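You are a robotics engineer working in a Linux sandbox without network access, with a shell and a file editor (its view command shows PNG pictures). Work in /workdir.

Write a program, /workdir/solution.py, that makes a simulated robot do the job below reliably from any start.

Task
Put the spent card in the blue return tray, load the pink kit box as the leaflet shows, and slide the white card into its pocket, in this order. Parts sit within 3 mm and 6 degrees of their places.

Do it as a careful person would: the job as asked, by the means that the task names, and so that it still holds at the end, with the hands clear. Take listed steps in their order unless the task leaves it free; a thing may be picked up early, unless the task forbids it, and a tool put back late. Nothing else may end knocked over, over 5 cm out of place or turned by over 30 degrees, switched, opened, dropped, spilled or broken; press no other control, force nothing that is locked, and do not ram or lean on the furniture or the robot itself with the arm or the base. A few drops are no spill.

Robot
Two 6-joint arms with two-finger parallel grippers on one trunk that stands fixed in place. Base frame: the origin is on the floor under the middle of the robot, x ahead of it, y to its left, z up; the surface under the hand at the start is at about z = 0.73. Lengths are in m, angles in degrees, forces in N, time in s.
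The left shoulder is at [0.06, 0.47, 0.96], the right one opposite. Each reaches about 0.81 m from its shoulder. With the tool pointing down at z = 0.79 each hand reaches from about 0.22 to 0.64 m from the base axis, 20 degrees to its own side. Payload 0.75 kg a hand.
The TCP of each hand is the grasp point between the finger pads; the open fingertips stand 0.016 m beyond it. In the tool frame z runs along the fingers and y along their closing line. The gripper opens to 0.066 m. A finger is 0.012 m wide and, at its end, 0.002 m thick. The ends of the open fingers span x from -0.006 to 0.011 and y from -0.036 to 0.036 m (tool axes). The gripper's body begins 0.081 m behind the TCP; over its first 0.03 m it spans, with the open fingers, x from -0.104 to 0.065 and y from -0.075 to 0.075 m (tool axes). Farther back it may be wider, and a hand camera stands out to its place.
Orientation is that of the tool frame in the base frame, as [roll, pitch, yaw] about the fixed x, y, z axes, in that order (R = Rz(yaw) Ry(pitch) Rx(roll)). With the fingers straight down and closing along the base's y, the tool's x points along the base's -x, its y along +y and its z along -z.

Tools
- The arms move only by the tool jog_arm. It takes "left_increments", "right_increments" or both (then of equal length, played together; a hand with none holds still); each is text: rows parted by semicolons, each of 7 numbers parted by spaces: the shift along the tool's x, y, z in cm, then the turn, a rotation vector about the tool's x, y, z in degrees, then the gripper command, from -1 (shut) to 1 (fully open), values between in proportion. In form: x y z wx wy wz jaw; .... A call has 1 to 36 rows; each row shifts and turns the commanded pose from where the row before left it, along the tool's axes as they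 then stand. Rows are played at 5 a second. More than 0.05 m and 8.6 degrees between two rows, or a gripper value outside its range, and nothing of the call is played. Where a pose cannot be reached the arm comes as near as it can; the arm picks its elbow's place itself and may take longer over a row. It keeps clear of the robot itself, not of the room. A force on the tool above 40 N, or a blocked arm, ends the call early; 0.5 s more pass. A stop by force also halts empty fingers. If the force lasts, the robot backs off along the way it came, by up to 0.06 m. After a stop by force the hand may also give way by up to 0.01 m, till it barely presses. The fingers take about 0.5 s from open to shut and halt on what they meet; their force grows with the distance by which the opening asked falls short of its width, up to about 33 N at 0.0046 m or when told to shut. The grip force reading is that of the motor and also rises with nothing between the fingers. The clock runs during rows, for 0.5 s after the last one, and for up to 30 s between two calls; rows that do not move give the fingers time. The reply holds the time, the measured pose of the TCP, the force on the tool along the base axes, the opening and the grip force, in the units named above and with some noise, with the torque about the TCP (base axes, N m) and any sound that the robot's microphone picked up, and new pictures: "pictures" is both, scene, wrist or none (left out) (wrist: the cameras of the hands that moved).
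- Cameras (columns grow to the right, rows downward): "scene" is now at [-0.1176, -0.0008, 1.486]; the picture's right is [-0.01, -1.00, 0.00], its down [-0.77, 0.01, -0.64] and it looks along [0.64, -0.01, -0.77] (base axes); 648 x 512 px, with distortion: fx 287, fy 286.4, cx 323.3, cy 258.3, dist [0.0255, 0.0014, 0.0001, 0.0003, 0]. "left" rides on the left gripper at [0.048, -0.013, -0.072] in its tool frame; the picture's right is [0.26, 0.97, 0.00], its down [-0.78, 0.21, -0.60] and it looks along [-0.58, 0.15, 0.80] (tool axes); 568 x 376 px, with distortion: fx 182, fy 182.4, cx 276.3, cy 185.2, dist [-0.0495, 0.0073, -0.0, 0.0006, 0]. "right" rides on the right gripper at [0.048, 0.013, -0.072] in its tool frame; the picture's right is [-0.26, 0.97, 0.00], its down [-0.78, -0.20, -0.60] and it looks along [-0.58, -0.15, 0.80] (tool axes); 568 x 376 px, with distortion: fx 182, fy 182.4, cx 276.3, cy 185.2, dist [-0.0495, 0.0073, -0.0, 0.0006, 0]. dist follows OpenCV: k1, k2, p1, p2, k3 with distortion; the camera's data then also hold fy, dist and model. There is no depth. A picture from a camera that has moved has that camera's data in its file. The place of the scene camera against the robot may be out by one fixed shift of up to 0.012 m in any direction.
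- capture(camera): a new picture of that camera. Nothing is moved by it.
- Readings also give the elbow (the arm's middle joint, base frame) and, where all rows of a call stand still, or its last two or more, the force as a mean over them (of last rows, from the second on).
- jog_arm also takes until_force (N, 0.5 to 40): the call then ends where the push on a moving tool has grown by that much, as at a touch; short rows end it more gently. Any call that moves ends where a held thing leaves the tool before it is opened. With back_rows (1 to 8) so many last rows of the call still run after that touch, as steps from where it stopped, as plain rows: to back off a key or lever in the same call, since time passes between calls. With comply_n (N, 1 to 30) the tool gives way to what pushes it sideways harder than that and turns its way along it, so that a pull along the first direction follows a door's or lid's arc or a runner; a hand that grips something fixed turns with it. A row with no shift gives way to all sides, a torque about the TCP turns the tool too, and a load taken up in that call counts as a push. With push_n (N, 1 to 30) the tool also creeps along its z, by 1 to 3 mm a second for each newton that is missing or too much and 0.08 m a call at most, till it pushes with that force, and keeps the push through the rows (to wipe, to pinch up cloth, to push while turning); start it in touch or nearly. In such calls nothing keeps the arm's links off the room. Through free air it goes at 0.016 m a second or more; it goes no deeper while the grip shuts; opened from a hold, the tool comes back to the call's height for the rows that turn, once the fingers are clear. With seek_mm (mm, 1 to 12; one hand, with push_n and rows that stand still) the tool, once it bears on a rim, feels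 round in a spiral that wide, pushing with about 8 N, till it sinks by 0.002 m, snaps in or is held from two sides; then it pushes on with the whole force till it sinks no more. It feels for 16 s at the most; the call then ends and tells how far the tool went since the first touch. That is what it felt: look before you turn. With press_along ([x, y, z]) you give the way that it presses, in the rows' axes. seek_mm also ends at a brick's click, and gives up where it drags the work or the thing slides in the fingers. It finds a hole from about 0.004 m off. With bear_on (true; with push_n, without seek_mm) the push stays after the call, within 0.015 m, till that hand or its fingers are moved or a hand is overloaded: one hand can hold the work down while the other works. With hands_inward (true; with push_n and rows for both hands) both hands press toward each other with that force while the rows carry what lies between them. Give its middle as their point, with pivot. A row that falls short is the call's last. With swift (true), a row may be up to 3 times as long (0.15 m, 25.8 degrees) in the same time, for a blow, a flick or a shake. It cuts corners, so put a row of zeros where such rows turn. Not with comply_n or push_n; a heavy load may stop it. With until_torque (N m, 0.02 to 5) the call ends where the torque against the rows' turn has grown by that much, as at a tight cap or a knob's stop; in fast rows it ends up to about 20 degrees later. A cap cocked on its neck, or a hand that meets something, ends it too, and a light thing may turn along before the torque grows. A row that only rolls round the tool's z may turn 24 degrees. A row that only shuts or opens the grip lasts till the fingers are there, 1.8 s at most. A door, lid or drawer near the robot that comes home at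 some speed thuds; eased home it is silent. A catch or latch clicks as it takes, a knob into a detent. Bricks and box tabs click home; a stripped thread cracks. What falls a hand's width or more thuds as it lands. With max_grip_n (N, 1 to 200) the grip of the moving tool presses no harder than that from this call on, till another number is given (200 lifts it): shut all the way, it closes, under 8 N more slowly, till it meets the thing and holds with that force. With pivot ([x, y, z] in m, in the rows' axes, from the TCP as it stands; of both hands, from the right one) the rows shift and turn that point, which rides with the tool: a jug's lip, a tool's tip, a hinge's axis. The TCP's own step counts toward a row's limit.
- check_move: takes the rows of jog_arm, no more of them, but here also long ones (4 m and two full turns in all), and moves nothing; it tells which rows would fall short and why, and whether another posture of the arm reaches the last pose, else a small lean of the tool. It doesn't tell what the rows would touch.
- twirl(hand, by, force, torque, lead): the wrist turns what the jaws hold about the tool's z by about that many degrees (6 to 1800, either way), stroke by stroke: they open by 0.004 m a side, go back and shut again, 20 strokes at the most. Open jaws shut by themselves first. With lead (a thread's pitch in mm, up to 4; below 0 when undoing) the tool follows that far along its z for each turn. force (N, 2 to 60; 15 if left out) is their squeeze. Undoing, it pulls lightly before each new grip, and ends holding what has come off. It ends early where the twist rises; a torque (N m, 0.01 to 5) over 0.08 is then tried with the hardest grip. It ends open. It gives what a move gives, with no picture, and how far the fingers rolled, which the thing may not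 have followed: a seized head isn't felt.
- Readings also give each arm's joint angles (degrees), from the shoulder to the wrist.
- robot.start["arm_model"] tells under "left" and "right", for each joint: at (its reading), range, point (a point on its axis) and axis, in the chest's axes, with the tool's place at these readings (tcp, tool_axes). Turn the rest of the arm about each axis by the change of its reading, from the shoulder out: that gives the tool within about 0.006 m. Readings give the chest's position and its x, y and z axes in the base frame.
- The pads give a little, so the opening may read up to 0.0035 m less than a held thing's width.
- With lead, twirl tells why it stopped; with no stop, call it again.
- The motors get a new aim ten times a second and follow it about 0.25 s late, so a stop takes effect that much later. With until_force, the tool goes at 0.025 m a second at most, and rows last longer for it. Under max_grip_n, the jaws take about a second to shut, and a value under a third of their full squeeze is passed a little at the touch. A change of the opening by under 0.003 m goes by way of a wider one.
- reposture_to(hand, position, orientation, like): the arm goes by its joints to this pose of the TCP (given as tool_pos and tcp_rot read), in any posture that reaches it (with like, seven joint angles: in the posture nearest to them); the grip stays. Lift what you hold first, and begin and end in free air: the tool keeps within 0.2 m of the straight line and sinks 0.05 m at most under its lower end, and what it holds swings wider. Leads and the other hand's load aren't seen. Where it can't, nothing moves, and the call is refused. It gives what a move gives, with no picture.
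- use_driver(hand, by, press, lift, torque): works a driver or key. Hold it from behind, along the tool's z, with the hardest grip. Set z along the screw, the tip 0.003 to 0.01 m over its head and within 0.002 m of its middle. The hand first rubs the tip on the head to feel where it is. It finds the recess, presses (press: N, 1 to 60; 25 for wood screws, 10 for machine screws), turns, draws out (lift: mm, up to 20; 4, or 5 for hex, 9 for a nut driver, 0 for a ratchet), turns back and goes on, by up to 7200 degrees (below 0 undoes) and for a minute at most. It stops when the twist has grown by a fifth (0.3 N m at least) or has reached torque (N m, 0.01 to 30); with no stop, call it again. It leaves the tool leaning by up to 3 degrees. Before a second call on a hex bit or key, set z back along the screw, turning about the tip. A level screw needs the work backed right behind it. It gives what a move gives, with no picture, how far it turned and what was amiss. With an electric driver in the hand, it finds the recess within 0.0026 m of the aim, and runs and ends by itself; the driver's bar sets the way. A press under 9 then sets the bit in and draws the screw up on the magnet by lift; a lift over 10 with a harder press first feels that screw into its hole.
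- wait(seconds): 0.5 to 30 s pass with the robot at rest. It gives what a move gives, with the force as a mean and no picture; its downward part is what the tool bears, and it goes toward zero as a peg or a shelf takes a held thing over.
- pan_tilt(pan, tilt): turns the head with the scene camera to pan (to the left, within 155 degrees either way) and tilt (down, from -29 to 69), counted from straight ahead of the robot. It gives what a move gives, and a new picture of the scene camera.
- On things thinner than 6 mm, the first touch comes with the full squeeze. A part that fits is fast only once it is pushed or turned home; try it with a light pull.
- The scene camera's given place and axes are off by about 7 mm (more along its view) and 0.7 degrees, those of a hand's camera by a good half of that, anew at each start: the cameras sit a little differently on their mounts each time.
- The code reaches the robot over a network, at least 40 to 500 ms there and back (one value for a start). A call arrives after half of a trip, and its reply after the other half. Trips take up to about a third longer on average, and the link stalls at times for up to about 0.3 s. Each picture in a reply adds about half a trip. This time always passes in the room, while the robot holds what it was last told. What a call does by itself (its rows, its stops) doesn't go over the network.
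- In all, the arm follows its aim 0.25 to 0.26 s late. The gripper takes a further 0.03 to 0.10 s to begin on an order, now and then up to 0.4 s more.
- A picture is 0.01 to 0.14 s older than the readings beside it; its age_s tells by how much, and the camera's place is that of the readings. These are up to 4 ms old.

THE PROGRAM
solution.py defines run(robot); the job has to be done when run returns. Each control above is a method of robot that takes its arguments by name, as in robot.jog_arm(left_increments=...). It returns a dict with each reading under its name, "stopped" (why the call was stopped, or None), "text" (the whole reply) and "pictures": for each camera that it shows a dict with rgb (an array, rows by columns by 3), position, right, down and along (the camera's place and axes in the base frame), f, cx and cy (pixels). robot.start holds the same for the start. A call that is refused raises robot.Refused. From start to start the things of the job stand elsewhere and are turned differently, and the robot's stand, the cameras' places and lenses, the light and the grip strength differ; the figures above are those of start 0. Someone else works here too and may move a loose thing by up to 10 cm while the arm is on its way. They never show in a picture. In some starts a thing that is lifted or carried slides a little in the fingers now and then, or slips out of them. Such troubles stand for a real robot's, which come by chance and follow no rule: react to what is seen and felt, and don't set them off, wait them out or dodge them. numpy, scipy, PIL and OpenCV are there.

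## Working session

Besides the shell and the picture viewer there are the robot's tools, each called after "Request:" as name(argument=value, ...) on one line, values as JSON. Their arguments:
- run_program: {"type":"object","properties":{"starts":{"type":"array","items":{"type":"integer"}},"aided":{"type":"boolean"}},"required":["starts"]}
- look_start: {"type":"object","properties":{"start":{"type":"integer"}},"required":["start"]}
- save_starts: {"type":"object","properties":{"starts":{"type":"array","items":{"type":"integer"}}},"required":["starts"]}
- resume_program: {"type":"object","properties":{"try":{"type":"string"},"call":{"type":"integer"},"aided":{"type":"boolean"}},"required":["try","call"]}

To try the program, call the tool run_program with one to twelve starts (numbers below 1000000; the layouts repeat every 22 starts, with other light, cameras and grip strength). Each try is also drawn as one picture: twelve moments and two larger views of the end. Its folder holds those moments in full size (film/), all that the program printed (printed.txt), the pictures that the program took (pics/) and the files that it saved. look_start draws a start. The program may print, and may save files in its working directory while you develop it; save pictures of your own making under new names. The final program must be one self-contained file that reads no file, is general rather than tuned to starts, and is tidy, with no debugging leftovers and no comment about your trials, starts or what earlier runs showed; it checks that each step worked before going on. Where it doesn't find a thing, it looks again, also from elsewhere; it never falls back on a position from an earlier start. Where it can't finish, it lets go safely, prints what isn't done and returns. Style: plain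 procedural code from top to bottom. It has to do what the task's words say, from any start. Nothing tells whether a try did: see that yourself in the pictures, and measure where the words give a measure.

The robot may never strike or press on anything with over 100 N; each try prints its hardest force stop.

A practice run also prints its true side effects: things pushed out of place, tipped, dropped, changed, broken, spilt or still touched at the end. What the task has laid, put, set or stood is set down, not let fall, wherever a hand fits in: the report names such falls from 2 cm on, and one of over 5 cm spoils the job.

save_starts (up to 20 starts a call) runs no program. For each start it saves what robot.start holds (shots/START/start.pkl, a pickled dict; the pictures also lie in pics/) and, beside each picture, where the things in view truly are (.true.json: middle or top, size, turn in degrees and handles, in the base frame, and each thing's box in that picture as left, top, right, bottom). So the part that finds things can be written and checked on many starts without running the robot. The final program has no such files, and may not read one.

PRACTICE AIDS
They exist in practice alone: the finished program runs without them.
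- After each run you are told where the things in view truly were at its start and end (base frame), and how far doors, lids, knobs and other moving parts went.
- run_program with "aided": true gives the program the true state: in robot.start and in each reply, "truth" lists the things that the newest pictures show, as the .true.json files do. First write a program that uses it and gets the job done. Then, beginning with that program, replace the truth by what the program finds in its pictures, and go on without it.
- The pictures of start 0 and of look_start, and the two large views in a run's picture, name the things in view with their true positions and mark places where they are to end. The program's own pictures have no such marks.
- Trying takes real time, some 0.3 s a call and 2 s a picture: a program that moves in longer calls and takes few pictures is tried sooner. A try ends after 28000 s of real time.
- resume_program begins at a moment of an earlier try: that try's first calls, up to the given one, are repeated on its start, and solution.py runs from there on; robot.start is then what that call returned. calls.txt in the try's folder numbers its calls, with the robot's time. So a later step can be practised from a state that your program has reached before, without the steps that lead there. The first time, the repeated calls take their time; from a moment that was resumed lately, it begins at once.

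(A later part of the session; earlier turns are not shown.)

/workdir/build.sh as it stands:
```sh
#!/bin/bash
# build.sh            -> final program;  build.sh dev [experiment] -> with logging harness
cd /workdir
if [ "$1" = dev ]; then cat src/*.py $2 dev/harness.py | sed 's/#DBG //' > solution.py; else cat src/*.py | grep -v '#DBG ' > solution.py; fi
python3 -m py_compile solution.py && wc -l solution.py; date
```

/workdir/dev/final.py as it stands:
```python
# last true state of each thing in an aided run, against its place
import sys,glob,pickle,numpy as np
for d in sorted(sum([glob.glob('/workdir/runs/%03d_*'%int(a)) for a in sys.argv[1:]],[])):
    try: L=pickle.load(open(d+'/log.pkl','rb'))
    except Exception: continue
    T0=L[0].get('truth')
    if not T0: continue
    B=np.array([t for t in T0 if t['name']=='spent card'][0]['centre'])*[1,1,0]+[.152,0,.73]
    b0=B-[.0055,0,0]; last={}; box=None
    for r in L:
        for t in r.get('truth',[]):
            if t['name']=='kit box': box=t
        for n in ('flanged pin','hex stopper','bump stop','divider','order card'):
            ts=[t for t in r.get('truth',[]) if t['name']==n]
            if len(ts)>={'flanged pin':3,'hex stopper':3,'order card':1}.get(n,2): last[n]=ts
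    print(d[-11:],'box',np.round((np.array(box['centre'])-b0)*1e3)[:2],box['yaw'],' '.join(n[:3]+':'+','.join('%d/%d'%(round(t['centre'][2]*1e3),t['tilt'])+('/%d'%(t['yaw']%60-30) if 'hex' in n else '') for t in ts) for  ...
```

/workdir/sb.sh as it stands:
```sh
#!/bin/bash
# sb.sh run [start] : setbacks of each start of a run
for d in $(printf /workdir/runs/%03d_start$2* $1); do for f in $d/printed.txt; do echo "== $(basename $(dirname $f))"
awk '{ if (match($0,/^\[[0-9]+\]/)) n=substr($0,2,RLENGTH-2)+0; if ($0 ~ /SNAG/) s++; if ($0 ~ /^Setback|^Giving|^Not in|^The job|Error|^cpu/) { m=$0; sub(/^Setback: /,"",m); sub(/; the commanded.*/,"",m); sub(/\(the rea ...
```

```bash
cd /workdir && cat src/50_grasps.py src/60_steps.py
```

```text
# ---------------------------------------------------------------- choosing grasps

# Where each kind is gripped: along it, how high, its width there, and what speaks against that place.
HOLDS = {"pin": [(0, 0.027, 0.02, 0), (0, 0.034, 0.02, 2), (0, 0.042, 0.02, 8)],
         "stopper": [(0, 0.0245, 0.024, 0), (0, 0.028, 0.024, 5)],
         "bump stop": [(0, 0.026, 0.04, 0), (0, 0.042, 0.008, 7)],
         "divider": [(-x, z, 0.003, 40 * x + cost) for x in (0, 0.03, 0.055, 0.075, 0.095, 0.11) for z, cost in ((0.066, 0), (0.08, 5))],
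         "spent card": [(-x, z, 0.001, 25 * x + cost) for x in (0, 0.03, 0.06, 0.08, 0.095) for z, cost in ((0.059, 0), (0.065, 5))]}
HOLDS["white card"] = HOLDS["spent card"]
TILTS = (0, 8, 16, 24, 32, 39, 46, 53, 59, 65, 72, -16, -32)
SIDE_TILTS = (46, 53, 60, 75, 90, 105, 120, 135, 150)
SYMMETRY = {"pin": 10, "bump stop": 10, "stopper": 60, "divider": 180, "spent card": 180, "white card": 180}
LIFTS = {"pin": 0.022, "stopper": 0.022, "bump stop": 0.022, "divider": 0.05, "white card": 0.05, "spent card": 0.06}
LYING = {"pin": 96.6, "stopper": 94, "bump stop": 90}
SPINS = np.array([turn("z", spin) for spin in range(360)])
# Where the hand does not fit in, a thing that has entered its place is let go short of the bottom: how much, and at what cost.
SHORT = {"pin": {0: 0, 0.006: 3}, "stopper": {0: 0, 0.004: 4}, "bump stop": {0: 0, 0.003: 4, 0.006: 14},
         "divider": {0: 0, 0.008: 3, 0.016: 6}, "white card": {0: 0, 0.012: 3}}
NO_GOOD, DETOUR = -100, 8


def grasps_of(kind, fallen):
    """All the ways to hold that kind, each with the thing's pose in the tool's frame. After a setback, others get a turn."""
    spare = 0.042 if fallen and kind not in NESTS else 0.018
    ways = [(shift(x, 0, z) @ pointing(0, tilt) @ shift(*-PAD), width, spare, cost + (tilt / 40) ** 2 + (tilt < 0))
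            for x, z, width, cost in HOLDS[kind] for tilt in TILTS if kind in ("pin", "bump stop") or tilt >= 0]
    shallow = shift(*-PAD) @ shift(0, 0, -0.0035)
    if kind in NESTS:
        _, z, width, cost = HOLDS[kind][-1]
        ways += [(shift(0, 0, z) @ pointing(0, tilt) @ shallow, width, 0.018, cost + 6) for tilt in (50, 53, 55, 57, 60)]
    if fallen and kind in NESTS:
        (_, z, width, _), length = HOLDS[kind][0], SIZES[kind][2]
        ways += [(shift(0, 0, z - 0.003 * (tilt > 60)) @ pointing(0, s * tilt) @ shallow, width, 0.012, 2.5)
                 for tilt in SIDE_TILTS for s in (1, -1)]
        ways += [(shift(0, 0, length / 2) @ turn("x", s) @ pointing(0, 0) @ shallow, length, 0.012, 5) for s in (90, -90)]
    grasps, solid = [], stacked(blocks_of(dict(kind=kind), np.eye(4)))
    for hand, (tool, width, spare, cost) in itertools.product(HANDS, ways):
        if distance(apply(tool, np.vstack([BODY, apply(mount_of(hand), LENS)])), solid, 0.01) > 0.003:
            back = next(b for b in np.r_[0.035:0.2:0.005] if distance(apply(tool, FINGER * [1, 0, 1] - [0, 0, b]), solid) > 0.014)
            grasps += [dict(hand=hand, kind=kind, pose=inverse(turn("z", spin) @ tool), width=width, opening=width + spare,
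                            back=back, cost=cost + DICE.random() * world["setbacks"])
                       for spin in (range(0, 60, 10) if kind == "stopper" else (0,))]
    return sorted(grasps, key=lambda grasp: grasp["cost"])


def comfort(q):
    """How well the arm can steer in this posture, and how far it is from its joints' limits: zero at best."""
    a = q.T / DEG
    cramped = np.maximum([(42 - a[2]) / 8, (30 - a[2]) / 2, (30 - a[4]) / 7, (a[4] - 100) / 8, (a[1] - 61) / 3], 0)
    return -np.square(cramped).sum(0) - (a[3] / 110) ** 4 - (a[5] / 125) ** 4 - (a[3] / 150) ** 2 - (a[5] / 150) ** 2


def drawn_back(tools, way):
    """Tool poses drawn back by so much, partly along the fingers and partly upward."""
    direction = unit((tools[..., 2, :3] - [0, 0, 1]) * [1, 0, 1])
    out = tools.copy()
    out[..., :3, 3] += way * (tools[..., :3, :3] @ direction[..., None])[..., 0]
    return out


def best_tool(grasp, place, blocks, slack):
    """The merit of the best tool pose that has the thing at the place, and that pose. The ways up and back count too.

    With slack, a pose will do that is very close to the blocks or leaves no room above.
    """
    hand = grasp["hand"]
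    if place["at"] == "hand":
        others_half = block((-1, -0.5, 0), (1, 0.008, 1), shift(0, place["pose"][1, 3], 0) @ turn("z", 90 - 90 * SIDE[hand]))
        blocks = stacked(list(zip(*blocks)) + [others_half])
    tools = place["pose"] @ SPINS[::SYMMETRY[grasp["kind"]]] @ inverse(grasp["pose"])
    q, reached = postures(hand, np.array([tools, shift(0, 0, place["lift"] * (not slack)) @ tools, drawn_back(tools, grasp["back"])]))
    ease = np.where(reached.all(0) & (tools[:, 2, 2] < 0.1), np.minimum(comfort(q[0]), comfort(q[1])), NO_GOOD)
    best, least = (NO_GOOD / 2, None), -0.004 if slack else 0.0025
    for k in np.argsort(-ease):
        if ease[k] <= best[0]:
            break
        gap = 0.012
        for posture in q[:, k]:
            if gap > least:
                gap = clearance(hand, posture, grasp["opening"], blocks, None, 2.5, gap)
        merit = ease[k] - ((0.012 - gap) * 330) ** 2
        if gap > least and merit > best[0]:
            best = merit, tools[k]
    return best if best[1] is not None else (NO_GOOD, None)


def place_of(thing):
    if thing["at"] == "hand":
        return dict(pose=pose_of(thing), lift=0, at="hand", giver=thing["hand"])
    over_rim = (RIM + 0.012 - thing["pose"][2, 3]) * (thing["kind"] not in NESTS and at_box(thing))
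    return dict(pose=thing["pose"], lift=max(LIFTS[thing["kind"]], over_rim), at=thing["at"])


def lying(kind, heading):
    return turn("z", heading) @ turn("y", LYING[kind]) @ turn("z", 30)


def attitudes_of(kind):
    """The ways in which a part may come to rest: upright, on its side, and on its head."""
    headlong = [turn("z", heading) @ turn("y", 135) for heading in range(0, 360, 30)] if kind == "bump stop" else [turn("x", 180)]
    return [SAME] + [lying(kind, heading) for heading in range(0, 360, 15)] + headlong


def resting(kind, attitude, point):
    """The pose of a part in this attitude with its middle over the point and its lowest edge at the point's level."""
    lowest = min(z * attitude[2, 2] - radius * np.sin(lean_of(attitude) * DEG) for radius, *ends in PIECES[kind] for z in ends)
    return shift(*(point - np.r_[attitude[:2, 2] * SIZES[kind][2] / 2, lowest])) @ attitude


def meeting_pose():
    return world["base"] @ shift(0.35, 0, 1.0) @ turn("z", 90)


def spots_for(kind, fallen):
    """Where a thing may change hands or be gripped anew: the air for plates, else free places on the insert or the table.

    Places near the table's edge count for less.
    """
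    if kind not in NESTS:
        return [dict(pose=meeting_pose(), lift=0, at="hand", giver=hand, cost=0) for hand in HANDS]
    points = [(x, y, 0.003) for x in (-0.065, -0.125) for y in (-0.33, -0.4)] + [(-0.23, y, 0) for y in (-0.35, -0.43, -0.51)]
    points += [(-0.228, y, 0) for y in (0, 0.06, -0.06, 0.12, -0.12, 0.18, -0.18, -0.26, 0.28)]
    points += [(x, y, FOAM) for x in (-0.035, 0.035, -0.07, 0) for y in SLOTS]
    taken = [middle_of(t)[:2] for t in things if t["at"] == "rest"]
    points = [np.array(p) for p in points if all(np.linalg.norm(p[:2] - other) > 0.06 for other in taken)]
    poses = [shift(*p) for p in points]
    if fallen:
        poses += [resting(kind, lying(kind, heading), p) for p in points[:1] + [p for p in points if abs(p[1]) < 0.07][:2]
                  for heading in range(0, 360, 60)]
    return [dict(pose=pose, lift=0.025, at="rest", cost=4 * (pose[0, 3] < -0.18)) for pose in poses]


def ends_at(goal, held):
    """The poses in which a thing may be let go at the goal. At the end of its reach, a hand may lean it its way."""
    if goal["kind"] == "spent card":
        return [dict(goal, pose=goal["pose"] @ turn("x", lean), lean=lean, cost=0.6 * lean) for lean in (0, 5, 10)]
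    ends = [dict(goal, pose=shift(0, 0, short) @ goal["pose"], lift=goal["lift"] - short, short=short, cost=cost)
            for short, cost in SHORT[goal["kind"]].items()]
    hands, leans = ([held["hand"]], (2, 4, 7)) if held else (HANDS, (4,))
    for end, hand, lean in itertools.product(ends * (goal["kind"] in NESTS), hands, leans):
        heading = turn("z", heading_to(hand, goal["pose"][:3, 3]))
        ends.append(dict(end, pose=end["pose"] @ heading @ turn("y", -lean) @ heading.T, giver=hand, cost=end["cost"] + lean))
    return ends


def plan(choice, goal, fallen, slack=False):
    """The first leg of the best way to the goal for one of these things, or None.

    It gives the thing, the grasp, the tool's pose and where the leg ends. For a thing that is best carried on
    as it is held, the grasp is the thing itself and the pose is that at the leg's end.
    """
    kind, held = goal["kind"], choice[0] if choice[0]["at"] == "hand" else None
    goals = ends_at(goal, held)
    # Where the hand does not fit over a plate, the closing fingers may lean it over in its slot.
    leans = (0, 13, -13) if fallen and kind not in NESTS and not held else (0,)
    places = [dict(place_of(thing), pose=pose_of(thing) @ turn("x", lean)) for lean in leans for thing in choice]
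    choice, places = choice * len(leans), places + goals + spots_for(kind, fallen)
    blocks = [obstacles(None, [thing]) for thing in choice] + [obstacles(None, [held])] * len(places)
    grasps, memo = grasps_of(kind, fallen), {}
    offered = held and np.linalg.norm(pose_of(held)[:3, 3] - meeting_pose()[:3, 3]) < 0.04

    def tool_at(g, p):
        if (g, p) not in memo:
            memo[g, p] = best_tool(grasps[g], places[p], blocks[p], slack)
        return memo[g, p]

    def leg(a, b, least):
        best = least, None, None
        if held and a == 0 and places[b].get("giver", held["hand"]) == held["hand"]:
            merit, tool = best_tool(held, places[b], blocks[b], True)
            if merit > least:
                best = merit, held, tool
        for g, grasp in enumerate(grasps if a or offered or not held else []):
            if -grasp["cost"] <= best[0]:
                break
            if (places[a].get("giver") != grasp["hand"] and places[b].get("giver", grasp["hand"]) == grasp["hand"]
                    and tool_at(g, b)[0] - grasp["cost"] > best[0]):
                merit = tool_at(g, a)[0] + tool_at(g, b)[0] - grasp["cost"]
                if merit > best[0]:
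                    best = merit, grasp, tool_at(g, a)[1]
        return best

    worth, waiting = np.full(len(places), NO_GOOD * 0.9), list(range(len(choice), len(places)))
    worth[len(choice):][:len(goals)], best = [DETOUR - end["cost"] for end in goals], (NO_GOOD * 0.9, None)
    while waiting:
        b = max(waiting, key=lambda p: worth[p])
        waiting.remove(b)
        for a in range(len(choice)):
            merit, grasp, tool = leg(a, b, best[0] + 0.3 - worth[b] + DETOUR)
            if grasp is not None:
                best = worth[b] - DETOUR + merit, (choice[a], grasp, tool, places[b])
        for a in (p for p in waiting if places[p]["at"] != "goal"):
            onward = worth[b] - DETOUR - places[a]["cost"]
            merit, grasp, _ = leg(a, b, max(worth[a], best[0] + DETOUR + 1) - onward)
            if grasp is not None:
                worth[a] = onward + merit
                #DBG places[a]['next'] = grasp, places[b]
    #DBG world['merit'] = best[0]
    return best[1]


# ---------------------------------------------------------------- taking and putting

NUDGES = [(0, 0), (0, 0), (0.0015, 0), (-0.0015, 0), (0, 0.0015), (0, -0.0015)]
CARD_LEAN, CARD_FOOT = 30, 0.038


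def feet_of(thing):
    """The points by which a thing's place is judged: the middle of a part's foot, the lower corners of a plate."""
    return np.zeros((1, 3)) if thing["kind"] in NESTS else np.array([[0.5, 0, 0], [-0.5, 0, 0]]) * size_of(thing)


def check_hold(hand, helpers=()):
    """Measure how the thing sits in the fingers. A hand's own camera sees a plate edge on, so the head's helps."""
    thing = arms[hand]["held"]
    cameras = [hand, *helpers] + ["scene"] * (thing["kind"] not in NESTS)
    views, pads = [look(camera) for camera in cameras], inverse(thing["pose"]) @ shift(*PAD)
    for slide in (1, 3):
        if locate(thing, views, spread_of((3.5 * slide, 0.7, 3.5 * slide), (1, 3 * slide, 1.5), pads)):
            return views
    raise Trouble(f"the {thing['kind']} does not show in the {hand} hand")


def open_and_withdraw(hand, grasp):
    grip(hand, grasp["opening"])
    glide(hand, within_reach(hand, drawn_back(tool_of(hand), grasp["back"])))


def close_in(thing, grasp, tool):
    """Bring the open fingers round a thing, aiming anew after each look. Gives False if it is far from where it was."""
    hand, planned, views = grasp["hand"], pose_of(thing), []
    grip(hand, grasp["opening"], rest=0)
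    travel(hand, drawn_back(tool, grasp["back"]))
    for back, mm in [(grasp["back"] - 0.012, 6), (0, 2)] + [(0, 2)] * (thing["at"] == "hand"):
        if thing["at"] == "hand":
            check_hold(thing["hand"], [hand])
        else:
            views.append(look(hand))
            if not locate_at_rest(thing, views, mm):
                lose(thing)
                raise Trouble(f"the {thing['kind']} is not where it was")
        moved = untwist(inverse(planned) @ pose_of(thing))
        if back and (np.linalg.norm(moved[:3]) > 0.012 or np.linalg.norm(moved[3:]) > 7 * DEG):
            return False
        goal = drawn_back(pose_of(thing) @ inverse(planned) @ tool, back)
        glide(hand, goal)
    if settle(hand, goal, PAD[None], 0.0015) > 0.006:
        open_and_withdraw(hand, grasp)
        raise Trouble(f"the {hand} hand does not get round the {thing['kind']}")
    return True


def take(thing, grasp, tool):
    """Grip a thing where it rests, or out of the other hand."""
    hand, giver = grasp["hand"], thing["hand"] if thing["at"] == "hand" else None
    if not giver:
        go_home(OTHER[hand])
    if not close_in(thing, grasp, tool):
        return
    grip(hand, 0)
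    least = -1 if "card" in thing["kind"] else max(grasp["width"] - 0.0045, 0.4 * grasp["width"])
    gripped = least < arms[hand]["width"] < grasp["width"] + (0.008 if thing["kind"] == "stopper" else 0.003)
    if gripped and giver:
        check_hold(giver, [hand])
        x, _, z = apply(inverse(pose_of(thing)) @ tool_of(hand), PAD) - size_of(thing) * (0, 0, 0.5)
        gripped = (np.abs([x, z]) < size_of(thing)[[0, 2]] / 2 - 0.003).all()
    if not gripped:
        open_and_withdraw(hand, grasp)
        raise Trouble(f"the {hand} hand missed the {thing['kind']}")
    held, pinched, given = inverse(tool_of(hand)) @ pose_of(thing), apply(inverse(grasp["pose"]), PAD), dict(thing)
    if thing["kind"] not in NESTS:
        held = held @ turn("x", np.arctan(held[1, 2] / held[1, 1]) / DEG)
    thing.update(grasp, at="hand", pose=shift(0, -apply(held, pinched)[1], 0) @ held)
    arms[hand]["held"] = thing
    if giver:
        arms[giver]["held"] = None
        open_and_withdraw(giver, given)
        go_home(giver)
    else:
        thing["origin"] = place_of(given)
        rise(hand, thing["origin"]["lift"])
    views = check_hold(hand)
    askew = thing["kind"] in NESTS and np.linalg.norm((apply(inverse(thing["pose"]), PAD) - pinched)[:2]) > 0.0065
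    if askew or (in_stand(given) and not locate_stand(views[:1], 4)):
        put(hand, thing["origin"], thing["origin"]["pose"] @ inverse(thing["pose"]))
        raise Trouble(f"the {thing['kind']} slid to the edge of the fingers" if askew else "the stand came along")


def way_in(kind, place):
    """The stages of the last stretch.

    Each is a shift from where the thing is let go, how closely that is to be held, and whether it may have caught on the way.
    """
    if place["at"] == "rest":
        return [((0, 0, 0.01 if kind in NESTS else 0.03), 0.002, False), ((0, 0, -0.002), None, False)]
    if kind in NESTS:
        stages, last = [(0, FOAM - NEST_FLOOR[kind] + 0.007, 0.0012, False)], (0, 0, -0.001)
    elif kind == "divider":
        stages, last = [(0, 0.122, 0.002, False), (0, 0.11, 0.001, False), (0, 0.085, None, True), (0, 0.04, 0.0012, False),
                        (0, 0.018, None, True)], (0, 0, 0.001)
    else:
        stages, last = [(-0.006, 0.058, 0.002, False), (-0.006, 0.05, 0.001, False), (0.0015, 0.042, 0.0012, True),
                        (0.002, 0.028, None, True)], (0.001, 0, 0)
    return [((x, 0, z - place["short"]), *rest) for x, z, *rest in stages if z > place["short"] + 0.004] + [(last, None, True)]


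def aim(thing, pose):
    """The tool's pose that has the held thing in this pose, and the points to steer by."""
    return pose @ inverse(thing["pose"]), apply(thing["pose"], feet_of(thing))


def eased(thing, pose, tool):
    """The pose, leaning a little as the part has come to lean in the fingers, so that the tool can stay as planned."""
    swing = np.cross(pose[:3, 2], (tool @ thing["pose"])[:3, 2]) * (thing["kind"] in NESTS)
    return pose @ twist(np.r_[0, 0, 0, unit(swing) @ pose[:3, :3] * min(np.linalg.norm(swing), 2.5 * DEG)])


def call_helper(hand, kind, point):
    """Have the other hand's camera watch a point. Gives the cameras that now help."""
    reach, lean = (0.17, 15) if kind in NESTS else (0.26, 45)
    return [OTHER[hand]] * len(look_at(OTHER[hand], point, reach, 0, lean))


def lower(hand, tool, end, stages, helpers):
    """Bring the held thing down stage by stage, measuring at each. Where it catches, go back up and aim anew, with help."""
    thing, k, snags = arms[hand]["held"], 0, 0

    def back_out():
        rise(hand, end[2, 3] + stages[0][0][2] + 0.014 - apply(pose_of(thing), feet_of(thing))[:, 2].min())

    def measure(offset):
        check_hold(hand, helpers)
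        goal, feet = aim(thing, shift(*NUDGES[snags], 0) @ shift(*offset) @ eased(thing, end, tool))
        if angle_between(goal, tool) > 10 or np.linalg.norm(to_wrist(hand, goal)) > REACH + 0.012:
            back_out()
            raise Trouble(f"the {thing['kind']} has turned in the fingers")
        return goal, feet

    measure(stages[0][0])
    while k < len(stages):
        offset, tolerance, may_catch = stages[k]
        descend(hand, *aim(thing, shift(*NUDGES[snags], 0) @ shift(*offset) @ eased(thing, end, tool)))
        #DBG dbg('  stage', k, miss_of(hand, *aim(thing, shift(*offset) @ end)).ravel() * 1e3, _LOG[-1].get(hand + '_contact_force'), 'el %.0f' % (arms[hand]['q'][2] / DEG), 'lag', arms[hand]['lag'][:, 1:3].T.ravel() / DEG)
        goal, feet = measure(offset)
        if may_catch and miss_of(hand, goal, feet)[:, 2].max() > 0.004:
            #DBG dbg('  SNAG', miss_of(hand, goal, feet).ravel() * 1e3)
            snags, k = snags + 1, max(j for j in range(k) if not stages[j][2])
            if snags == len(NUDGES):
                back_out()
                raise Trouble(f"the {thing['kind']} does not go in")
            if not helpers:
                back_out()
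                helpers += call_helper(hand, thing["kind"], apply(end, (0, 0, 0.025)))
                check_hold(hand, helpers)
                k = 0
            continue
        if tolerance:
            settle(hand, goal, feet, tolerance)
        k += 1


def measure_seat(thing, seat, views):
    """Measure a thing that has been let go at its seat. Gives how far it is off, as a share of what is allowed."""
    fits = [(match_any_spin(views, thing["kind"], seat, spread_of(mm, degrees), screens(thing)), doubt) for mm, degrees, doubt in (
        ((1, 1, 3), (1.5, 1.5, 0.5), 0), ((1.5, 1.5, 3), (7, 7, 2), 0.02), ((6, 6, 8), (9, 9, 3), 0.1))]
    found = max(fits, key=lambda f: f[0]["clear"] - f[1])[0]
    #DBG dbg('  seat', thing["kind"], len(views), [(fmt(inverse(seat) @ f["pose"]), '%.2f' % f["clear"]) for f, _ in fits])
    if found["clear"] < CLEAR:
        return np.inf
    thing["pose"], miss = found["pose"], inverse(seat) @ found["pose"]
    feet = apply(miss, feet_of(thing)) - feet_of(thing)
    return max(feet[:, 2].max() / (0.003 if thing["kind"] in NESTS else 0.004), np.abs(feet[:, :2]).max() / 0.006,
               lean_of(miss) / 6, abs(yaw_of(miss)) / 4.5 * (thing["kind"] == "stopper"))


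def check_seat(hand, thing, goal, helpers):
    """See that a thing sits in its place; in doubt, look from both sides."""
    kind = thing["kind"]
    seat = goal["pose"] @ turn("z", round(yaw_of(inverse(goal["pose"]) @ thing["pose"]) / SYMMETRY[kind]) * SYMMETRY[kind])
    views = [look(camera) for camera in [hand, *helpers]]
    off = measure_seat(thing, seat, views)
    if off > 0.7:
        for each, lean in ((hand, 30), (OTHER[hand], 15)):
            views += look_at(each, apply(seat, size_of(thing) * (0, 0, 0.5)), 0.15 if kind in NESTS else 0.24, 0, lean)
        off = measure_seat(thing, seat, views)
    if off == np.inf:
        lose(thing)
    if off > 1:
        raise Trouble(f"the {kind} is not seated")
    thing["at"], goal["thing"] = "goal", thing


def hover(hand, place, tool):
    """Carry the held thing over the place, with some room for it to slide in the fingers if the arm reaches that high.

    For a part, the arm is not stretched more than it has to be at the place itself.
    """
    reach = REACH - 0.001
    if arms[hand]["held"]["kind"] in NESTS:
        reach = np.clip(np.linalg.norm(to_wrist(hand, tool)), 0.585, reach)
    poses = [within_reach(hand, shift(0, 0, place["lift"] + room) @ tool, reach) for room in (0.014, 0.007, 0)]
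    travel(hand, next((pose for pose in poses if joints_for(hand, pose) is not None), poses[-1]))


def put(hand, place, tool, goal=None):
    """Set the held thing down at a place on its way to the goal, let go, and see how it sits."""
    thing, helpers = arms[hand]["held"], []
    kind, end = thing["kind"], tool @ thing["pose"]
    hover(hand, place, tool)
    if kind not in NESTS and place["at"] == "goal":
        helpers = call_helper(hand, kind, (*end[:2, 3], 0.19))
    lower(hand, tool, end, way_in(kind, place), helpers)
    arms[hand]["held"] = None
    thing.update(at="rest", pose=end)
    open_and_withdraw(hand, thing)
    if place["at"] == "goal":
        check_seat(hand, thing, goal, helpers)


def set_aside(hand):
    """Put down what a hand still holds: where it came from, on a free spot, or else gently on what is below it."""
    thing = arms[hand]["held"]
    for place in [thing["origin"]] + spots_for(thing["kind"], False):
        tool = best_tool(thing, place, obstacles(None, [thing]), True)[1]
        if place["at"] == "rest" and tool is not None and thing["kind"] != "spent card" and attempt(put, hand, place, tool):
            return
    if arms[hand]["held"] is thing:
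        blocks, drop = obstacles(hand), 0
        while clearance(hand, joints_for(hand, shift(0, 0, -drop) @ tool_of(hand)), OPEN / 2, blocks, load_of(hand)) > 0.004:
            drop += 0.004
        attempt(glide, hand, shift(0, 0, -drop) @ tool_of(hand), 0.004)
        thing.update(pose=pose_of(thing), at="rest")
        arms[hand]["held"] = None
        open_and_withdraw(hand, thing)


def tray_place():
    """Where the spent card is set on its edge: along the tray's far side, leaning toward the robot."""
    tray = the("tray")["pose"]
    outward = turn("z", heading_to("right", tray[:3, 3]))[:3, 0]
    tray = tray @ turn("z", 0 if tray[:3, 1] @ outward > 0 else 180)
    return dict(pose=tray @ shift(0, CARD_FOOT, 0.003) @ turn("x", CARD_LEAN), lift=0.07, tray=tray)


def lay_card(hand, place, tool, goal):
    """Set the card's lower edge on the tray's floor and let the card sink down on one finger."""
    card, tray = arms[hand]["held"], the("tray")
    hover(hand, place, tool)
    if not locate(tray, [look(hand)], resting_spread(tray, 6)):
        lose(tray)
        raise Trouble("the tray is not where it was")
    place.update(tray_place())
    ends = [place["pose"] @ turn("x", place["lean"]) @ turn("z", spin) for spin in (0, 180)]
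    end = max(ends, key=lambda pose: pose[:3, 0] @ pose_of(card)[:3, 0])
    for height in (0.05, 0.008):
        check_hold(hand)
        tool, feet = aim(card, end)
        glide(hand, shift(0, 0, height) @ tool, 0.005)
        settle(hand, shift(0, 0, height) @ tool, feet, 0.0015 + height / 20)
    descend(hand, tool, feet)
    card.update(pose=place["tray"] @ shift(0, CARD_FOOT, 0.004) @ turn("x", 90), at="goal")
    arms[hand]["held"] = None
    grip(hand, 0.03)
    tool = inverse(place["tray"]) @ tool
    tips = apply(tool, [(PAD[0], y, 0.015) for y in (0.015, -0.015)])
    about_tip = turn("x", -place["lean"]) @ shift(*tips[tips[:, 2].argmin()] * (0, -1, -1)) @ tool
    for y, z in ((-0.021, 0.029), (-0.034, 0.039)):
        glide(hand, place["tray"] @ shift(0, y, z) @ about_tip, 0.003)
        #DBG look(hand)
    rise(hand, 0.06)
    views = look_at(hand, place["tray"][:3, 3], 0.2)
    inside = apply(place["tray"], skin((-0.095, -0.025, 0.005), (0.095, 0.025, 0.005)))
    #DBG dbg('  yellow', share_of(views, "yellow", inside))
    if share_of(views, "yellow", inside) < 0.35:
        lose(card)
        raise Trouble("the spent card does not lie in the tray")
    goal["thing"] = card
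```

```bash
cd /workdir && ./build.sh dev && cat dev/harness.py | head -90 && mkdir -p tmp/src_023 && cp src/*.py tmp/src_023/
```

```text
2196 solution.py
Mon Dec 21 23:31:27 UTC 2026

import pickle as _pk, time as _time, traceback as _tb, sys as _sys
_LOG=[]
class _Rec:
    def __init__(s,robot):
        s._r=robot; s.start=robot.start; s.Refused=robot.Refused; _LOG.append(dict(robot.start,call='start',args={},tag='start'))
    def __getattr__(s,name):
        def f(**k):
            fr=_sys._getframe(1); st=[]
            while fr and len(st)<9 and fr.f_code.co_name not in('run','_main'): st.append(fr.f_code.co_name); fr=fr.f_back
            snap=_pk.dumps(({a:b for a,b in world.items() if a not in('robot','views')},arms,things)) if name!='capture' and any(n in st for n in('travel','grip')) else None
            t0=_time.time(); r=getattr(s._r,name)(**k); r['wall']=_time.time()-t0
            _LOG.append(dict(r,call=name,args=k,state=snap,tag='<'.join(st),cal={h:(a['cal'].copy(),a['mount'].copy()) for h,a in arms.items()},base=world.get('base'),head=world.get('head'),
                things=[{a:(b.copy() if isinstance(b,np.ndarray) else b) for a,b in t.items()} for t in things]))
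            return r
        return f
def dbg(*a): print(f'[{len(_LOG)-1}]',*a)
def fmt(P): return '(%.1f %.1f %.1f | yaw %.1f lean %.1f)'%(*(P[:3,3]*1e3),yaw_of(P),lean_of(P))
def truth(): 
    return next((r['truth'] for r in reversed(_LOG) if r.get('truth')),[])
np.set_printoptions(suppress=True,linewidth=200,precision=2)
_main=run
def run(robot):
    t=_time.process_time(); w=_time.time()
    try: _main(_Rec(robot))
    except Exception: print(_tb.format_exc())
    finally:
        _dump(); print('cpu',_time.process_time()-t,'wall',_time.time()-w,'calls',len(_LOG),'pics',sum(len(r.get('pictures',())) for r in _LOG)); print(' \n'*3000)
def restore(rundir,k):
    """dev only: take up the state that an earlier try had just before its call k+1"""
    L=_pk.load(open('/workdir/runs/'+rundir+'/log.pkl','rb')); st=L[k+1]['state']
    w,a,t=_pk.loads(st); world.update(w); arms.update(a); things[:]=t; _LOG[0]['truth0']=L[0].get('truth0',L[0].get('truth'))
def tell(kind):
    n={'pin':'flanged pin','stopper':'hex stopper','white card':'order card'}.get(kind,kind)
    T0=_LOG[0].get('truth0') or _LOG[0].get('truth')
    if not T0: return
    c=[t for t in T0 if t['name']=='spent card'][0]; B=np.array(c['centre'])*[1,1,0]+[.152,0,.73]
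    dbg('  truth',[(np.round((np.r_[t['centre'][:2],t['foot_top_z'][0]]-B)*1e3).astype(int).tolist(),t['yaw'],t['tilt']) for t in truth() if t['name']==n and 'centre' in t])

def _dump():
    out=[]
    for r in _LOG:
        r=dict(r)
        if r.get('pictures'): r['pictures']={c:dict(p,rgb=cv2.imencode('.jpg',p['rgb'],[cv2.IMWRITE_JPEG_QUALITY,97,cv2.IMWRITE_JPEG_SAMPLING_FACTOR,cv2.IMWRITE_JPEG_SAMPLING_FACTOR_444])[1]) for c,p in r['pictures'].items()}
        out.append(r)
    _pk.dump(out,open('log.pkl','wb'))
```

Request:
run_program(starts=[101,106,107,91,98,90], aided=true)

```text
start 101: the program ran to its end; ended at 1281 s after 563 calls; force stops 0; side effects: none; picture: runs/023_start101/film.png
truly, at the start (base frame, m): spent card middle [0.418, 0.0, 0.907], turned -90.0 degrees; blue return tray top [0.75, -0.381, 0.733], turned -86.0 degrees; divider middle [0.603, 0.437, 0.786], turned -116.0 degrees; divider middle [0.581, 0.392, 0.786], turned -116.0 degrees; flanged pin middle [0.495, -0.243, 0.755], turned 99.0 degrees; flanged pin middle [0.342, -0.082, 0.755], turned -146.0 degrees; flanged pin middle [0.323, -0.324, 0.755], turned 42.0 degrees; hex stopper middle [0.34, -0.39, 0.747], turned -95.0 degrees; hex stopper middle [0.622, -0.27, 0.747], turned -126.0 degrees; hex stopper middle [0.393, -0.537, 0.747], turned -176.0 degrees; bump stop middle [0.562, -0.519, 0.753], turned 3.0 degrees; bump stop middle [0.468, -0.328, 0.757], turned -14.0 degrees; order card middle [0.558, 0.347, 0.775], turned -26.0 degrees; kit box middle [0.564, 0.0, 0.844], turned -90.0 degrees; picking tray middle [0.47, -0.365, 0.735], turned -90.0 degrees
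truly, at the end (base frame, m): spent card middle [0.762, -0.381, 0.735], turned -85.0 degrees; blue return tray top [0.75, -0.38, 0.733], turned -86.0 degrees; divider middle [0.568, 0.055, 0.852], turned -90.0 degrees; divider middle [0.57, -0.055, 0.852], turned 90.0 degrees; flanged pin middle [0.642, 0.11, 0.849], turned 46.0 degrees; flanged pin middle [0.57, 0.11, 0.849], turned -141.0 degrees; flanged pin middle [0.501, 0.11, 0.849], turned -88.0 degrees; hex stopper middle [0.571, 0.0, 0.844], turned 30.0 degrees; hex stopper middle [0.64, -0.001, 0.844], turned -150.0 degrees; hex stopper middle [0.501, 0.0, 0.844], turned -150.0 degrees; bump stop middle [0.61, -0.11, 0.847], turned 40.0 degrees; bump stop middle [0.531, -0.11, 0.847], turned -25.0 degrees; order card middle [0.416, -0.001, 0.907], turned -90.0 degrees; picking tray middle [0.47, -0.366, 0.735], turned -90.0 degrees; slotted stand middle [0.58, 0.392, 0.745], turned -116.0 degrees

start 106: the program ran to its end; ended at 1083 s after 525 calls; force stops 0; side effects: none; picture: runs/023_start106/film.png
truly, at the start (base frame, m): spent card middle [0.468, 0.05, 0.907], turned -90.0 degrees; blue return tray top [0.697, -0.295, 0.733], turned -89.0 degrees; divider middle [0.56, 0.473, 0.786], turned -60.0 degrees; divider middle [0.585, 0.43, 0.786], turned -60.0 degrees; flanged pin middle [0.679, -0.473, 0.755], turned 12.0 degrees; flanged pin middle [0.454, -0.382, 0.759], turned 109.0 degrees; flanged pin middle [0.44, -0.478, 0.755], turned 85.0 degrees; hex stopper middle [0.406, -0.06, 0.747], turned 155.0 degrees; hex stopper middle [0.537, -0.227, 0.751], turned 125.0 degrees; hex stopper middle [0.583, -0.308, 0.751], turned 27.0 degrees; bump stop middle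 [0.388, -0.225, 0.753], turned 4.0 degrees; bump stop middle [0.368, -0.357, 0.753], turned 88.0 degrees; order card middle [0.61, 0.386, 0.775], turned 30.0 degrees; picking tray middle [0.52, -0.315, 0.735], turned -90.0 degrees; kit box middle [0.614, 0.05, 0.844], turned -90.0 degrees; return tray middle [0.697, -0.295, 0.752], turned -89.0 degrees
truly, at the end (base frame, m): spent card middle [0.707, -0.303, 0.735], turned -93.0 degrees; blue return tray top [0.692, -0.297, 0.733], turned -93.0 degrees; divider middle [0.621, 0.105, 0.852], turned -90.0 degrees; divider middle [0.619, -0.005, 0.852], turned -90.0 degrees; flanged pin middle [0.69, 0.16, 0.849], turned 80.0 degrees; flanged pin middle [0.619, 0.16, 0.849], turned 107.0 degrees; flanged pin middle [0.55, 0.16, 0.849], turned -174.0 degrees; hex stopper middle [0.691, 0.05, 0.844], turned 151.0 degrees; hex stopper middle [0.55, 0.051, 0.844], turned -89.0 degrees; hex stopper middle [0.621, 0.05, 0.844], turned -30.0 degrees; bump stop middle [0.66, -0.06, 0.847], turned -77.0 degrees; bump stop middle [0.58, -0.059, 0.847], turned 45.0 degrees; order card middle [0.465, 0.051, 0.907], turned -90.0 degrees; slotted stand middle [0.585, 0.429, 0.745], turned -60.0 degrees; picking tray middle [0.52, -0.315, 0.735], turned -90.0 degrees

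start 107: the program ran to its end; ended at 998 s after 646 calls; force stops 0; side effects: none; picture: runs/023_start107/film.png
truly, at the start (base frame, m): spent card middle [0.468, 0.0, 0.907], turned -90.0 degrees; blue return tray top [0.723, -0.372, 0.733], turned -102.0 degrees; divider middle [0.626, 0.356, 0.786], turned -85.0 degrees; divider middle [0.63, 0.307, 0.786], turned -85.0 degrees; flanged pin middle [0.414, -0.158, 0.755], turned -39.0 degrees; flanged pin middle [0.508, -0.427, 0.759], turned -157.0 degrees; flanged pin middle [0.373, -0.307, 0.755], turned -32.0 degrees; hex stopper middle [0.56, -0.237, 0.747], turned 128.0 degrees; hex stopper middle [0.41, -0.513, 0.747], turned -24.0 degrees; hex stopper middle [0.555, -0.365, 0.751], turned -37.0 degrees; bump stop middle [0.488, -0.305, 0.757], turned 156.0 degrees; bump stop middle [0.476, -0.537, 0.753], turned -4.0 degrees; order card middle [0.635, 0.256, 0.775], turned 5.0 degrees; picking tray middle [0.52, -0.365, 0.735], turned -90.0 degrees; scrap tray middle [0.565, 0.825, 0.752], turned -90.0 degrees; kit box middle [0.614, 0.0, 0.844], turned -90.0 degrees
truly, at the end (base frame, m): spent card middle [0.739, -0.367, 0.735], turned -102.0 degrees; blue return tray top [0.723, -0.372, 0.733], turned -103.0 degrees; divider middle [0.621, -0.053, 0.852], turned 90.0 degrees; divider middle [0.622, 0.057, 0.852], turned -90.0 degrees; flanged pin middle [0.551, 0.112, 0.849], turned -79.0 degrees; flanged pin middle [0.692, 0.112, 0.849], turned -27.0 degrees; flanged pin middle [0.621, 0.112, 0.849], turned 129.0 degrees; hex stopper middle [0.622, 0.002, 0.844], turned 91.0 degrees; hex stopper middle [0.552, 0.001, 0.844], turned -30.0 degrees; hex stopper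 middle [0.692, 0.003, 0.844], turned -91.0 degrees; bump stop middle [0.661, -0.108, 0.847], turned 87.0 degrees; bump stop middle [0.581, -0.108, 0.847], turned -34.0 degrees; order card middle [0.467, 0.0, 0.907], turned -90.0 degrees; picking tray middle [0.521, -0.365, 0.735], turned -90.0 degrees

start 91: the program ran to its end; ended at 914 s after 552 calls; force stops 0; side effects: none; picture: runs/023_start91/film.png
truly, at the start (base frame, m): spent card middle [0.368, 0.05, 0.907], turned -90.0 degrees; blue return tray top [0.701, -0.317, 0.733], turned -85.0 degrees; divider middle [0.603, 0.435, 0.786], turned -93.0 degrees; divider middle [0.6, 0.385, 0.786], turned -93.0 degrees; flanged pin middle [0.292, -0.307, 0.755], turned -67.0 degrees; flanged pin middle [0.285, -0.245, 0.755], turned 140.0 degrees; flanged pin middle [0.5, -0.3, 0.759], turned -148.0 degrees; hex stopper middle [0.299, -0.079, 0.747], turned 50.0 degrees; hex stopper middle [0.376, -0.32, 0.751], turned 85.0 degrees; hex stopper middle [0.286, -0.411, 0.747], turned -116.0 degrees; bump stop middle [0.293, -0.17, 0.753], turned -131.0 degrees; bump stop middle [0.407, -0.399, 0.757], turned -39.0 degrees; order card middle [0.598, 0.335, 0.775], turned -3.0 degrees; kit box middle [0.514, 0.05, 0.844], turned -90.0 degrees; picking tray middle [0.425, -0.328, 0.735], turned -93.0 degrees
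truly, at the end (base frame, m): spent card middle [0.715, -0.314, 0.735], turned -86.0 degrees; blue return tray top [0.7, -0.317, 0.733], turned -86.0 degrees; divider middle [0.521, 0.105, 0.852], turned -90.0 degrees; divider middle [0.525, -0.003, 0.852], turned -90.0 degrees; flanged pin middle [0.454, 0.161, 0.849], turned 3.0 degrees; flanged pin middle [0.523, 0.16, 0.849], turned 142.0 degrees; flanged pin middle [0.592, 0.16, 0.849], turned -79.0 degrees; hex stopper middle [0.593, 0.05, 0.844], turned 30.0 degrees; hex stopper middle [0.523, 0.051, 0.844], turned 30.0 degrees; hex stopper middle [0.452, 0.051, 0.844], turned -150.0 degrees; bump stop middle [0.482, -0.058, 0.847], turned -151.0 degrees; bump stop middle [0.562, -0.059, 0.847], turned -129.0 degrees; order card middle [0.367, 0.05, 0.907], turned -90.0 degrees; picking tray middle [0.426, -0.328, 0.735], turned -93.0 degrees; slotted stand middle [0.6, 0.386, 0.745], turned -93.0 degrees

start 98: the program ran to its end; ended at 1049 s after 603 calls; force stops 0; side effects: none; picture: runs/023_start98/film.png
truly, at the start (base frame, m): spent card middle [0.368, 0.0, 0.907], turned -90.0 degrees; blue return tray top [0.704, -0.365, 0.733], turned -83.0 degrees; divider middle [0.529, 0.435, 0.786], turned -78.0 degrees; divider middle [0.54, 0.387, 0.786], turned -78.0 degrees; flanged pin middle [0.321, -0.504, 0.755], turned 17.0 degrees; flanged pin middle [0.404, -0.441, 0.759], turned 104.0 degrees; flanged pin middle [0.277, -0.309, 0.755], turned 166.0 degrees; hex stopper middle [0.289, -0.185, 0.747], turned 32.0 degrees; hex stopper middle [0.384, -0.281, 0.751], turned 7.0 degrees; hex stopper middle [0.39, -0.337, 0.751], turned 150.0 degrees; bump stop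 middle [0.593, -0.437, 0.753], turned 110.0 degrees; bump stop middle [0.284, -0.43, 0.753], turned -102.0 degrees; order card middle [0.55, 0.337, 0.775], turned 12.0 degrees; kit box middle [0.514, 0.0, 0.844], turned -90.0 degrees; picking tray middle [0.419, -0.358, 0.735], turned -92.0 degrees
truly, at the end (base frame, m): spent card middle [0.716, -0.364, 0.735], turned -83.0 degrees; blue return tray top [0.701, -0.365, 0.733], turned -83.0 degrees; divider middle [0.521, 0.057, 0.852], turned -90.0 degrees; divider middle [0.522, -0.053, 0.852], turned 90.0 degrees; flanged pin middle [0.452, 0.113, 0.849], turned -174.0 degrees; flanged pin middle [0.592, 0.113, 0.849], turned -117.0 degrees; flanged pin middle [0.522, 0.112, 0.849], turned 60.0 degrees; hex stopper middle [0.592, 0.002, 0.844], turned 90.0 degrees; hex stopper middle [0.452, 0.003, 0.844], turned 29.0 degrees; hex stopper middle [0.521, 0.003, 0.844], turned -90.0 degrees; bump stop middle [0.563, -0.108, 0.847], turned 119.0 degrees; bump stop middle [0.482, -0.107, 0.847], turned -72.0 degrees; order card middle [0.367, 0.002, 0.907], turned -90.0 degrees; picking tray middle [0.419, -0.357, 0.735], turned -92.0 degrees; slotted stand middle [0.54, 0.386, 0.745], turned -78.0 degrees

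start 90: the program ran to its end; ended at 920 s after 617 calls; force stops 0; side effects: none; picture: runs/023_start90/film.png
truly, at the start (base frame, m): spent card middle [0.418, -0.05, 0.907], turned -90.0 degrees; blue return tray top [0.717, -0.439, 0.733], turned -94.0 degrees; divider middle [0.578, 0.378, 0.786], turned -88.0 degrees; divider middle [0.579, 0.328, 0.786], turned -88.0 degrees; flanged pin middle [0.414, -0.354, 0.759], turned 142.0 degrees; flanged pin middle [0.371, -0.575, 0.755], turned 108.0 degrees; flanged pin middle [0.51, -0.562, 0.755], turned -133.0 degrees; hex stopper middle [0.321, -0.473, 0.747], turned -3.0 degrees; hex stopper middle [0.343, -0.254, 0.747], turned 119.0 degrees; hex stopper middle [0.492, -0.377, 0.751], turned -160.0 degrees; bump stop middle [0.425, -0.485, 0.757], turned 2.0 degrees; bump stop middle [0.325, -0.388, 0.753], turned 171.0 degrees; order card middle [0.581, 0.278, 0.775], turned 2.0 degrees; kit box middle [0.565, -0.05, 0.844], turned -90.0 degrees; picking tray middle [0.47, -0.415, 0.735], turned -90.0 degrees
truly, at the end (base frame, m): spent card middle [0.723, -0.432, 0.735], turned -91.0 degrees; blue return tray top [0.716, -0.439, 0.733], turned -94.0 degrees; divider middle [0.572, 0.007, 0.852], turned -90.0 degrees; divider middle [0.571, -0.103, 0.852], turned 90.0 degrees; flanged pin middle [0.571, 0.063, 0.849], turned 83.0 degrees; flanged pin middle [0.501, 0.061, 0.849], turned 127.0 degrees; flanged pin middle [0.641, 0.062, 0.849], turned -53.0 degrees; hex stopper middle [0.502, -0.048, 0.844], turned 151.0 degrees; hex stopper middle [0.572, -0.047, 0.844], turned -150.0 degrees; hex stopper middle [0.641, -0.048, 0.844], turned 151.0 degrees; bump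 stop middle [0.612, -0.157, 0.847], turned -58.0 degrees; bump stop middle [0.532, -0.158, 0.847], turned -164.0 degrees; order card middle [0.417, -0.05, 0.907], turned -90.0 degrees; picking tray middle [0.47, -0.415, 0.735], turned -90.0 degrees
```

```bash
cd /workdir && python3 dev/final.py 023 2>&1 | tail -20; ./sb.sh 023 2>&1 | cut -c1-220 | head -80
```

```text
23_start101 box [0. 0.] -90.0 fla:849/0,849/0,849/0 hex:844/0/0,844/0/0,844/0/0 bum:847/0,847/0 div:852/0,852/0 ord:907/3
23_start106 box [-1.  0.] -90.0 fla:849/0,849/0,849/0 hex:844/0/1,844/0/1,844/0/0 bum:847/0,847/0 div:852/0,852/0 ord:907/4
23_start107 box [1. 2.] -90.0 fla:849/0,849/0,849/0 hex:844/0/1,844/0/0,844/0/-1 bum:847/0,847/0 div:852/0,852/0 ord:907/4
023_start90 box [1. 2.] -90.0 fla:849/0,849/0,849/0 hex:844/0/1,844/0/0,844/0/1 bum:847/0,847/0 div:852/0,852/0 ord:907/4
023_start91 box [2. 0.] -90.0 fla:849/0,849/0,849/0 hex:844/0/0,844/0/0,844/0/0 bum:847/0,847/0 div:852/0,852/2 ord:907/4
023_start98 box [1. 2.] -90.0 fla:849/0,849/0,849/0 hex:844/0/0,844/0/-1,844/0/0 bum:847/0,847/0 div:852/0,852/0 ord:907/4
== 019_start45
45 cpu 0.154853342 wall 85.56659698486328 calls 46 pics 5 | 
```

```bash
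cd /workdir && cat sb.sh; ./sb.sh 23 2>&1 | cut -c1-220 | head -80
```

```text
#!/bin/bash
# sb.sh run [start] : setbacks of each start of a run
for d in $(printf /workdir/runs/%03d_start$2* $1); do for f in $d/printed.txt; do echo "== $(basename $(dirname $f))"
awk '{ if (match($0,/^\[[0-9]+\]/)) n=substr($0,2,RLENGTH-2)+0; if ($0 ~ /SNAG/) s++; if ($0 ~ /^Setback|^Giving|^Not in|^The job|Error|^cpu/) { m=$0; sub(/^Setback: /,"",m); sub(/; the commanded.*/,"",m); sub(/\(the readings.*/,"",m); printf "%s%s %s | ", n, (s?" (" s " snags)":""), substr(m,1,110); s=0 } } END {print ""}' $f; done; done
== 023_start101
127 the pin is not where it was. | 289 (3 snags) the stopper is not where it was. | 561 (1 snags) The job is done. | 561 cpu 371.914188294 wall 2181.683605194092 calls 564 pics 260 | 
== 023_start106
523 (2 snags) The job is done. | 523 cpu 115.08921735 wall 1760.4615802764893 calls 526 pics 227 | 
== 023_start107
287 (6 snags) the stopper does not go in. | 644 (9 snags) The job is done. | 644 cpu 125.480280291 wall 1832.4099571704865 calls 647 pics 299 | 
== 023_start90
431 (10 snags) the divider has turned in the fingers. | 615 The job is done. | 615 cpu 110.836864888 wall 1742.360511302948 calls 618 pics 300 | 
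== 023_start91
550 (7 snags) The job is done. | 550 cpu 110.097141747 wall 1618.1852605342865 calls 553 pics 253 | 
== 023_start98
601 (12 snags) The job is done. | 601 cpu 111.02526164199999 wall 1855.9221324920654 calls 604 pics 284 | 
```

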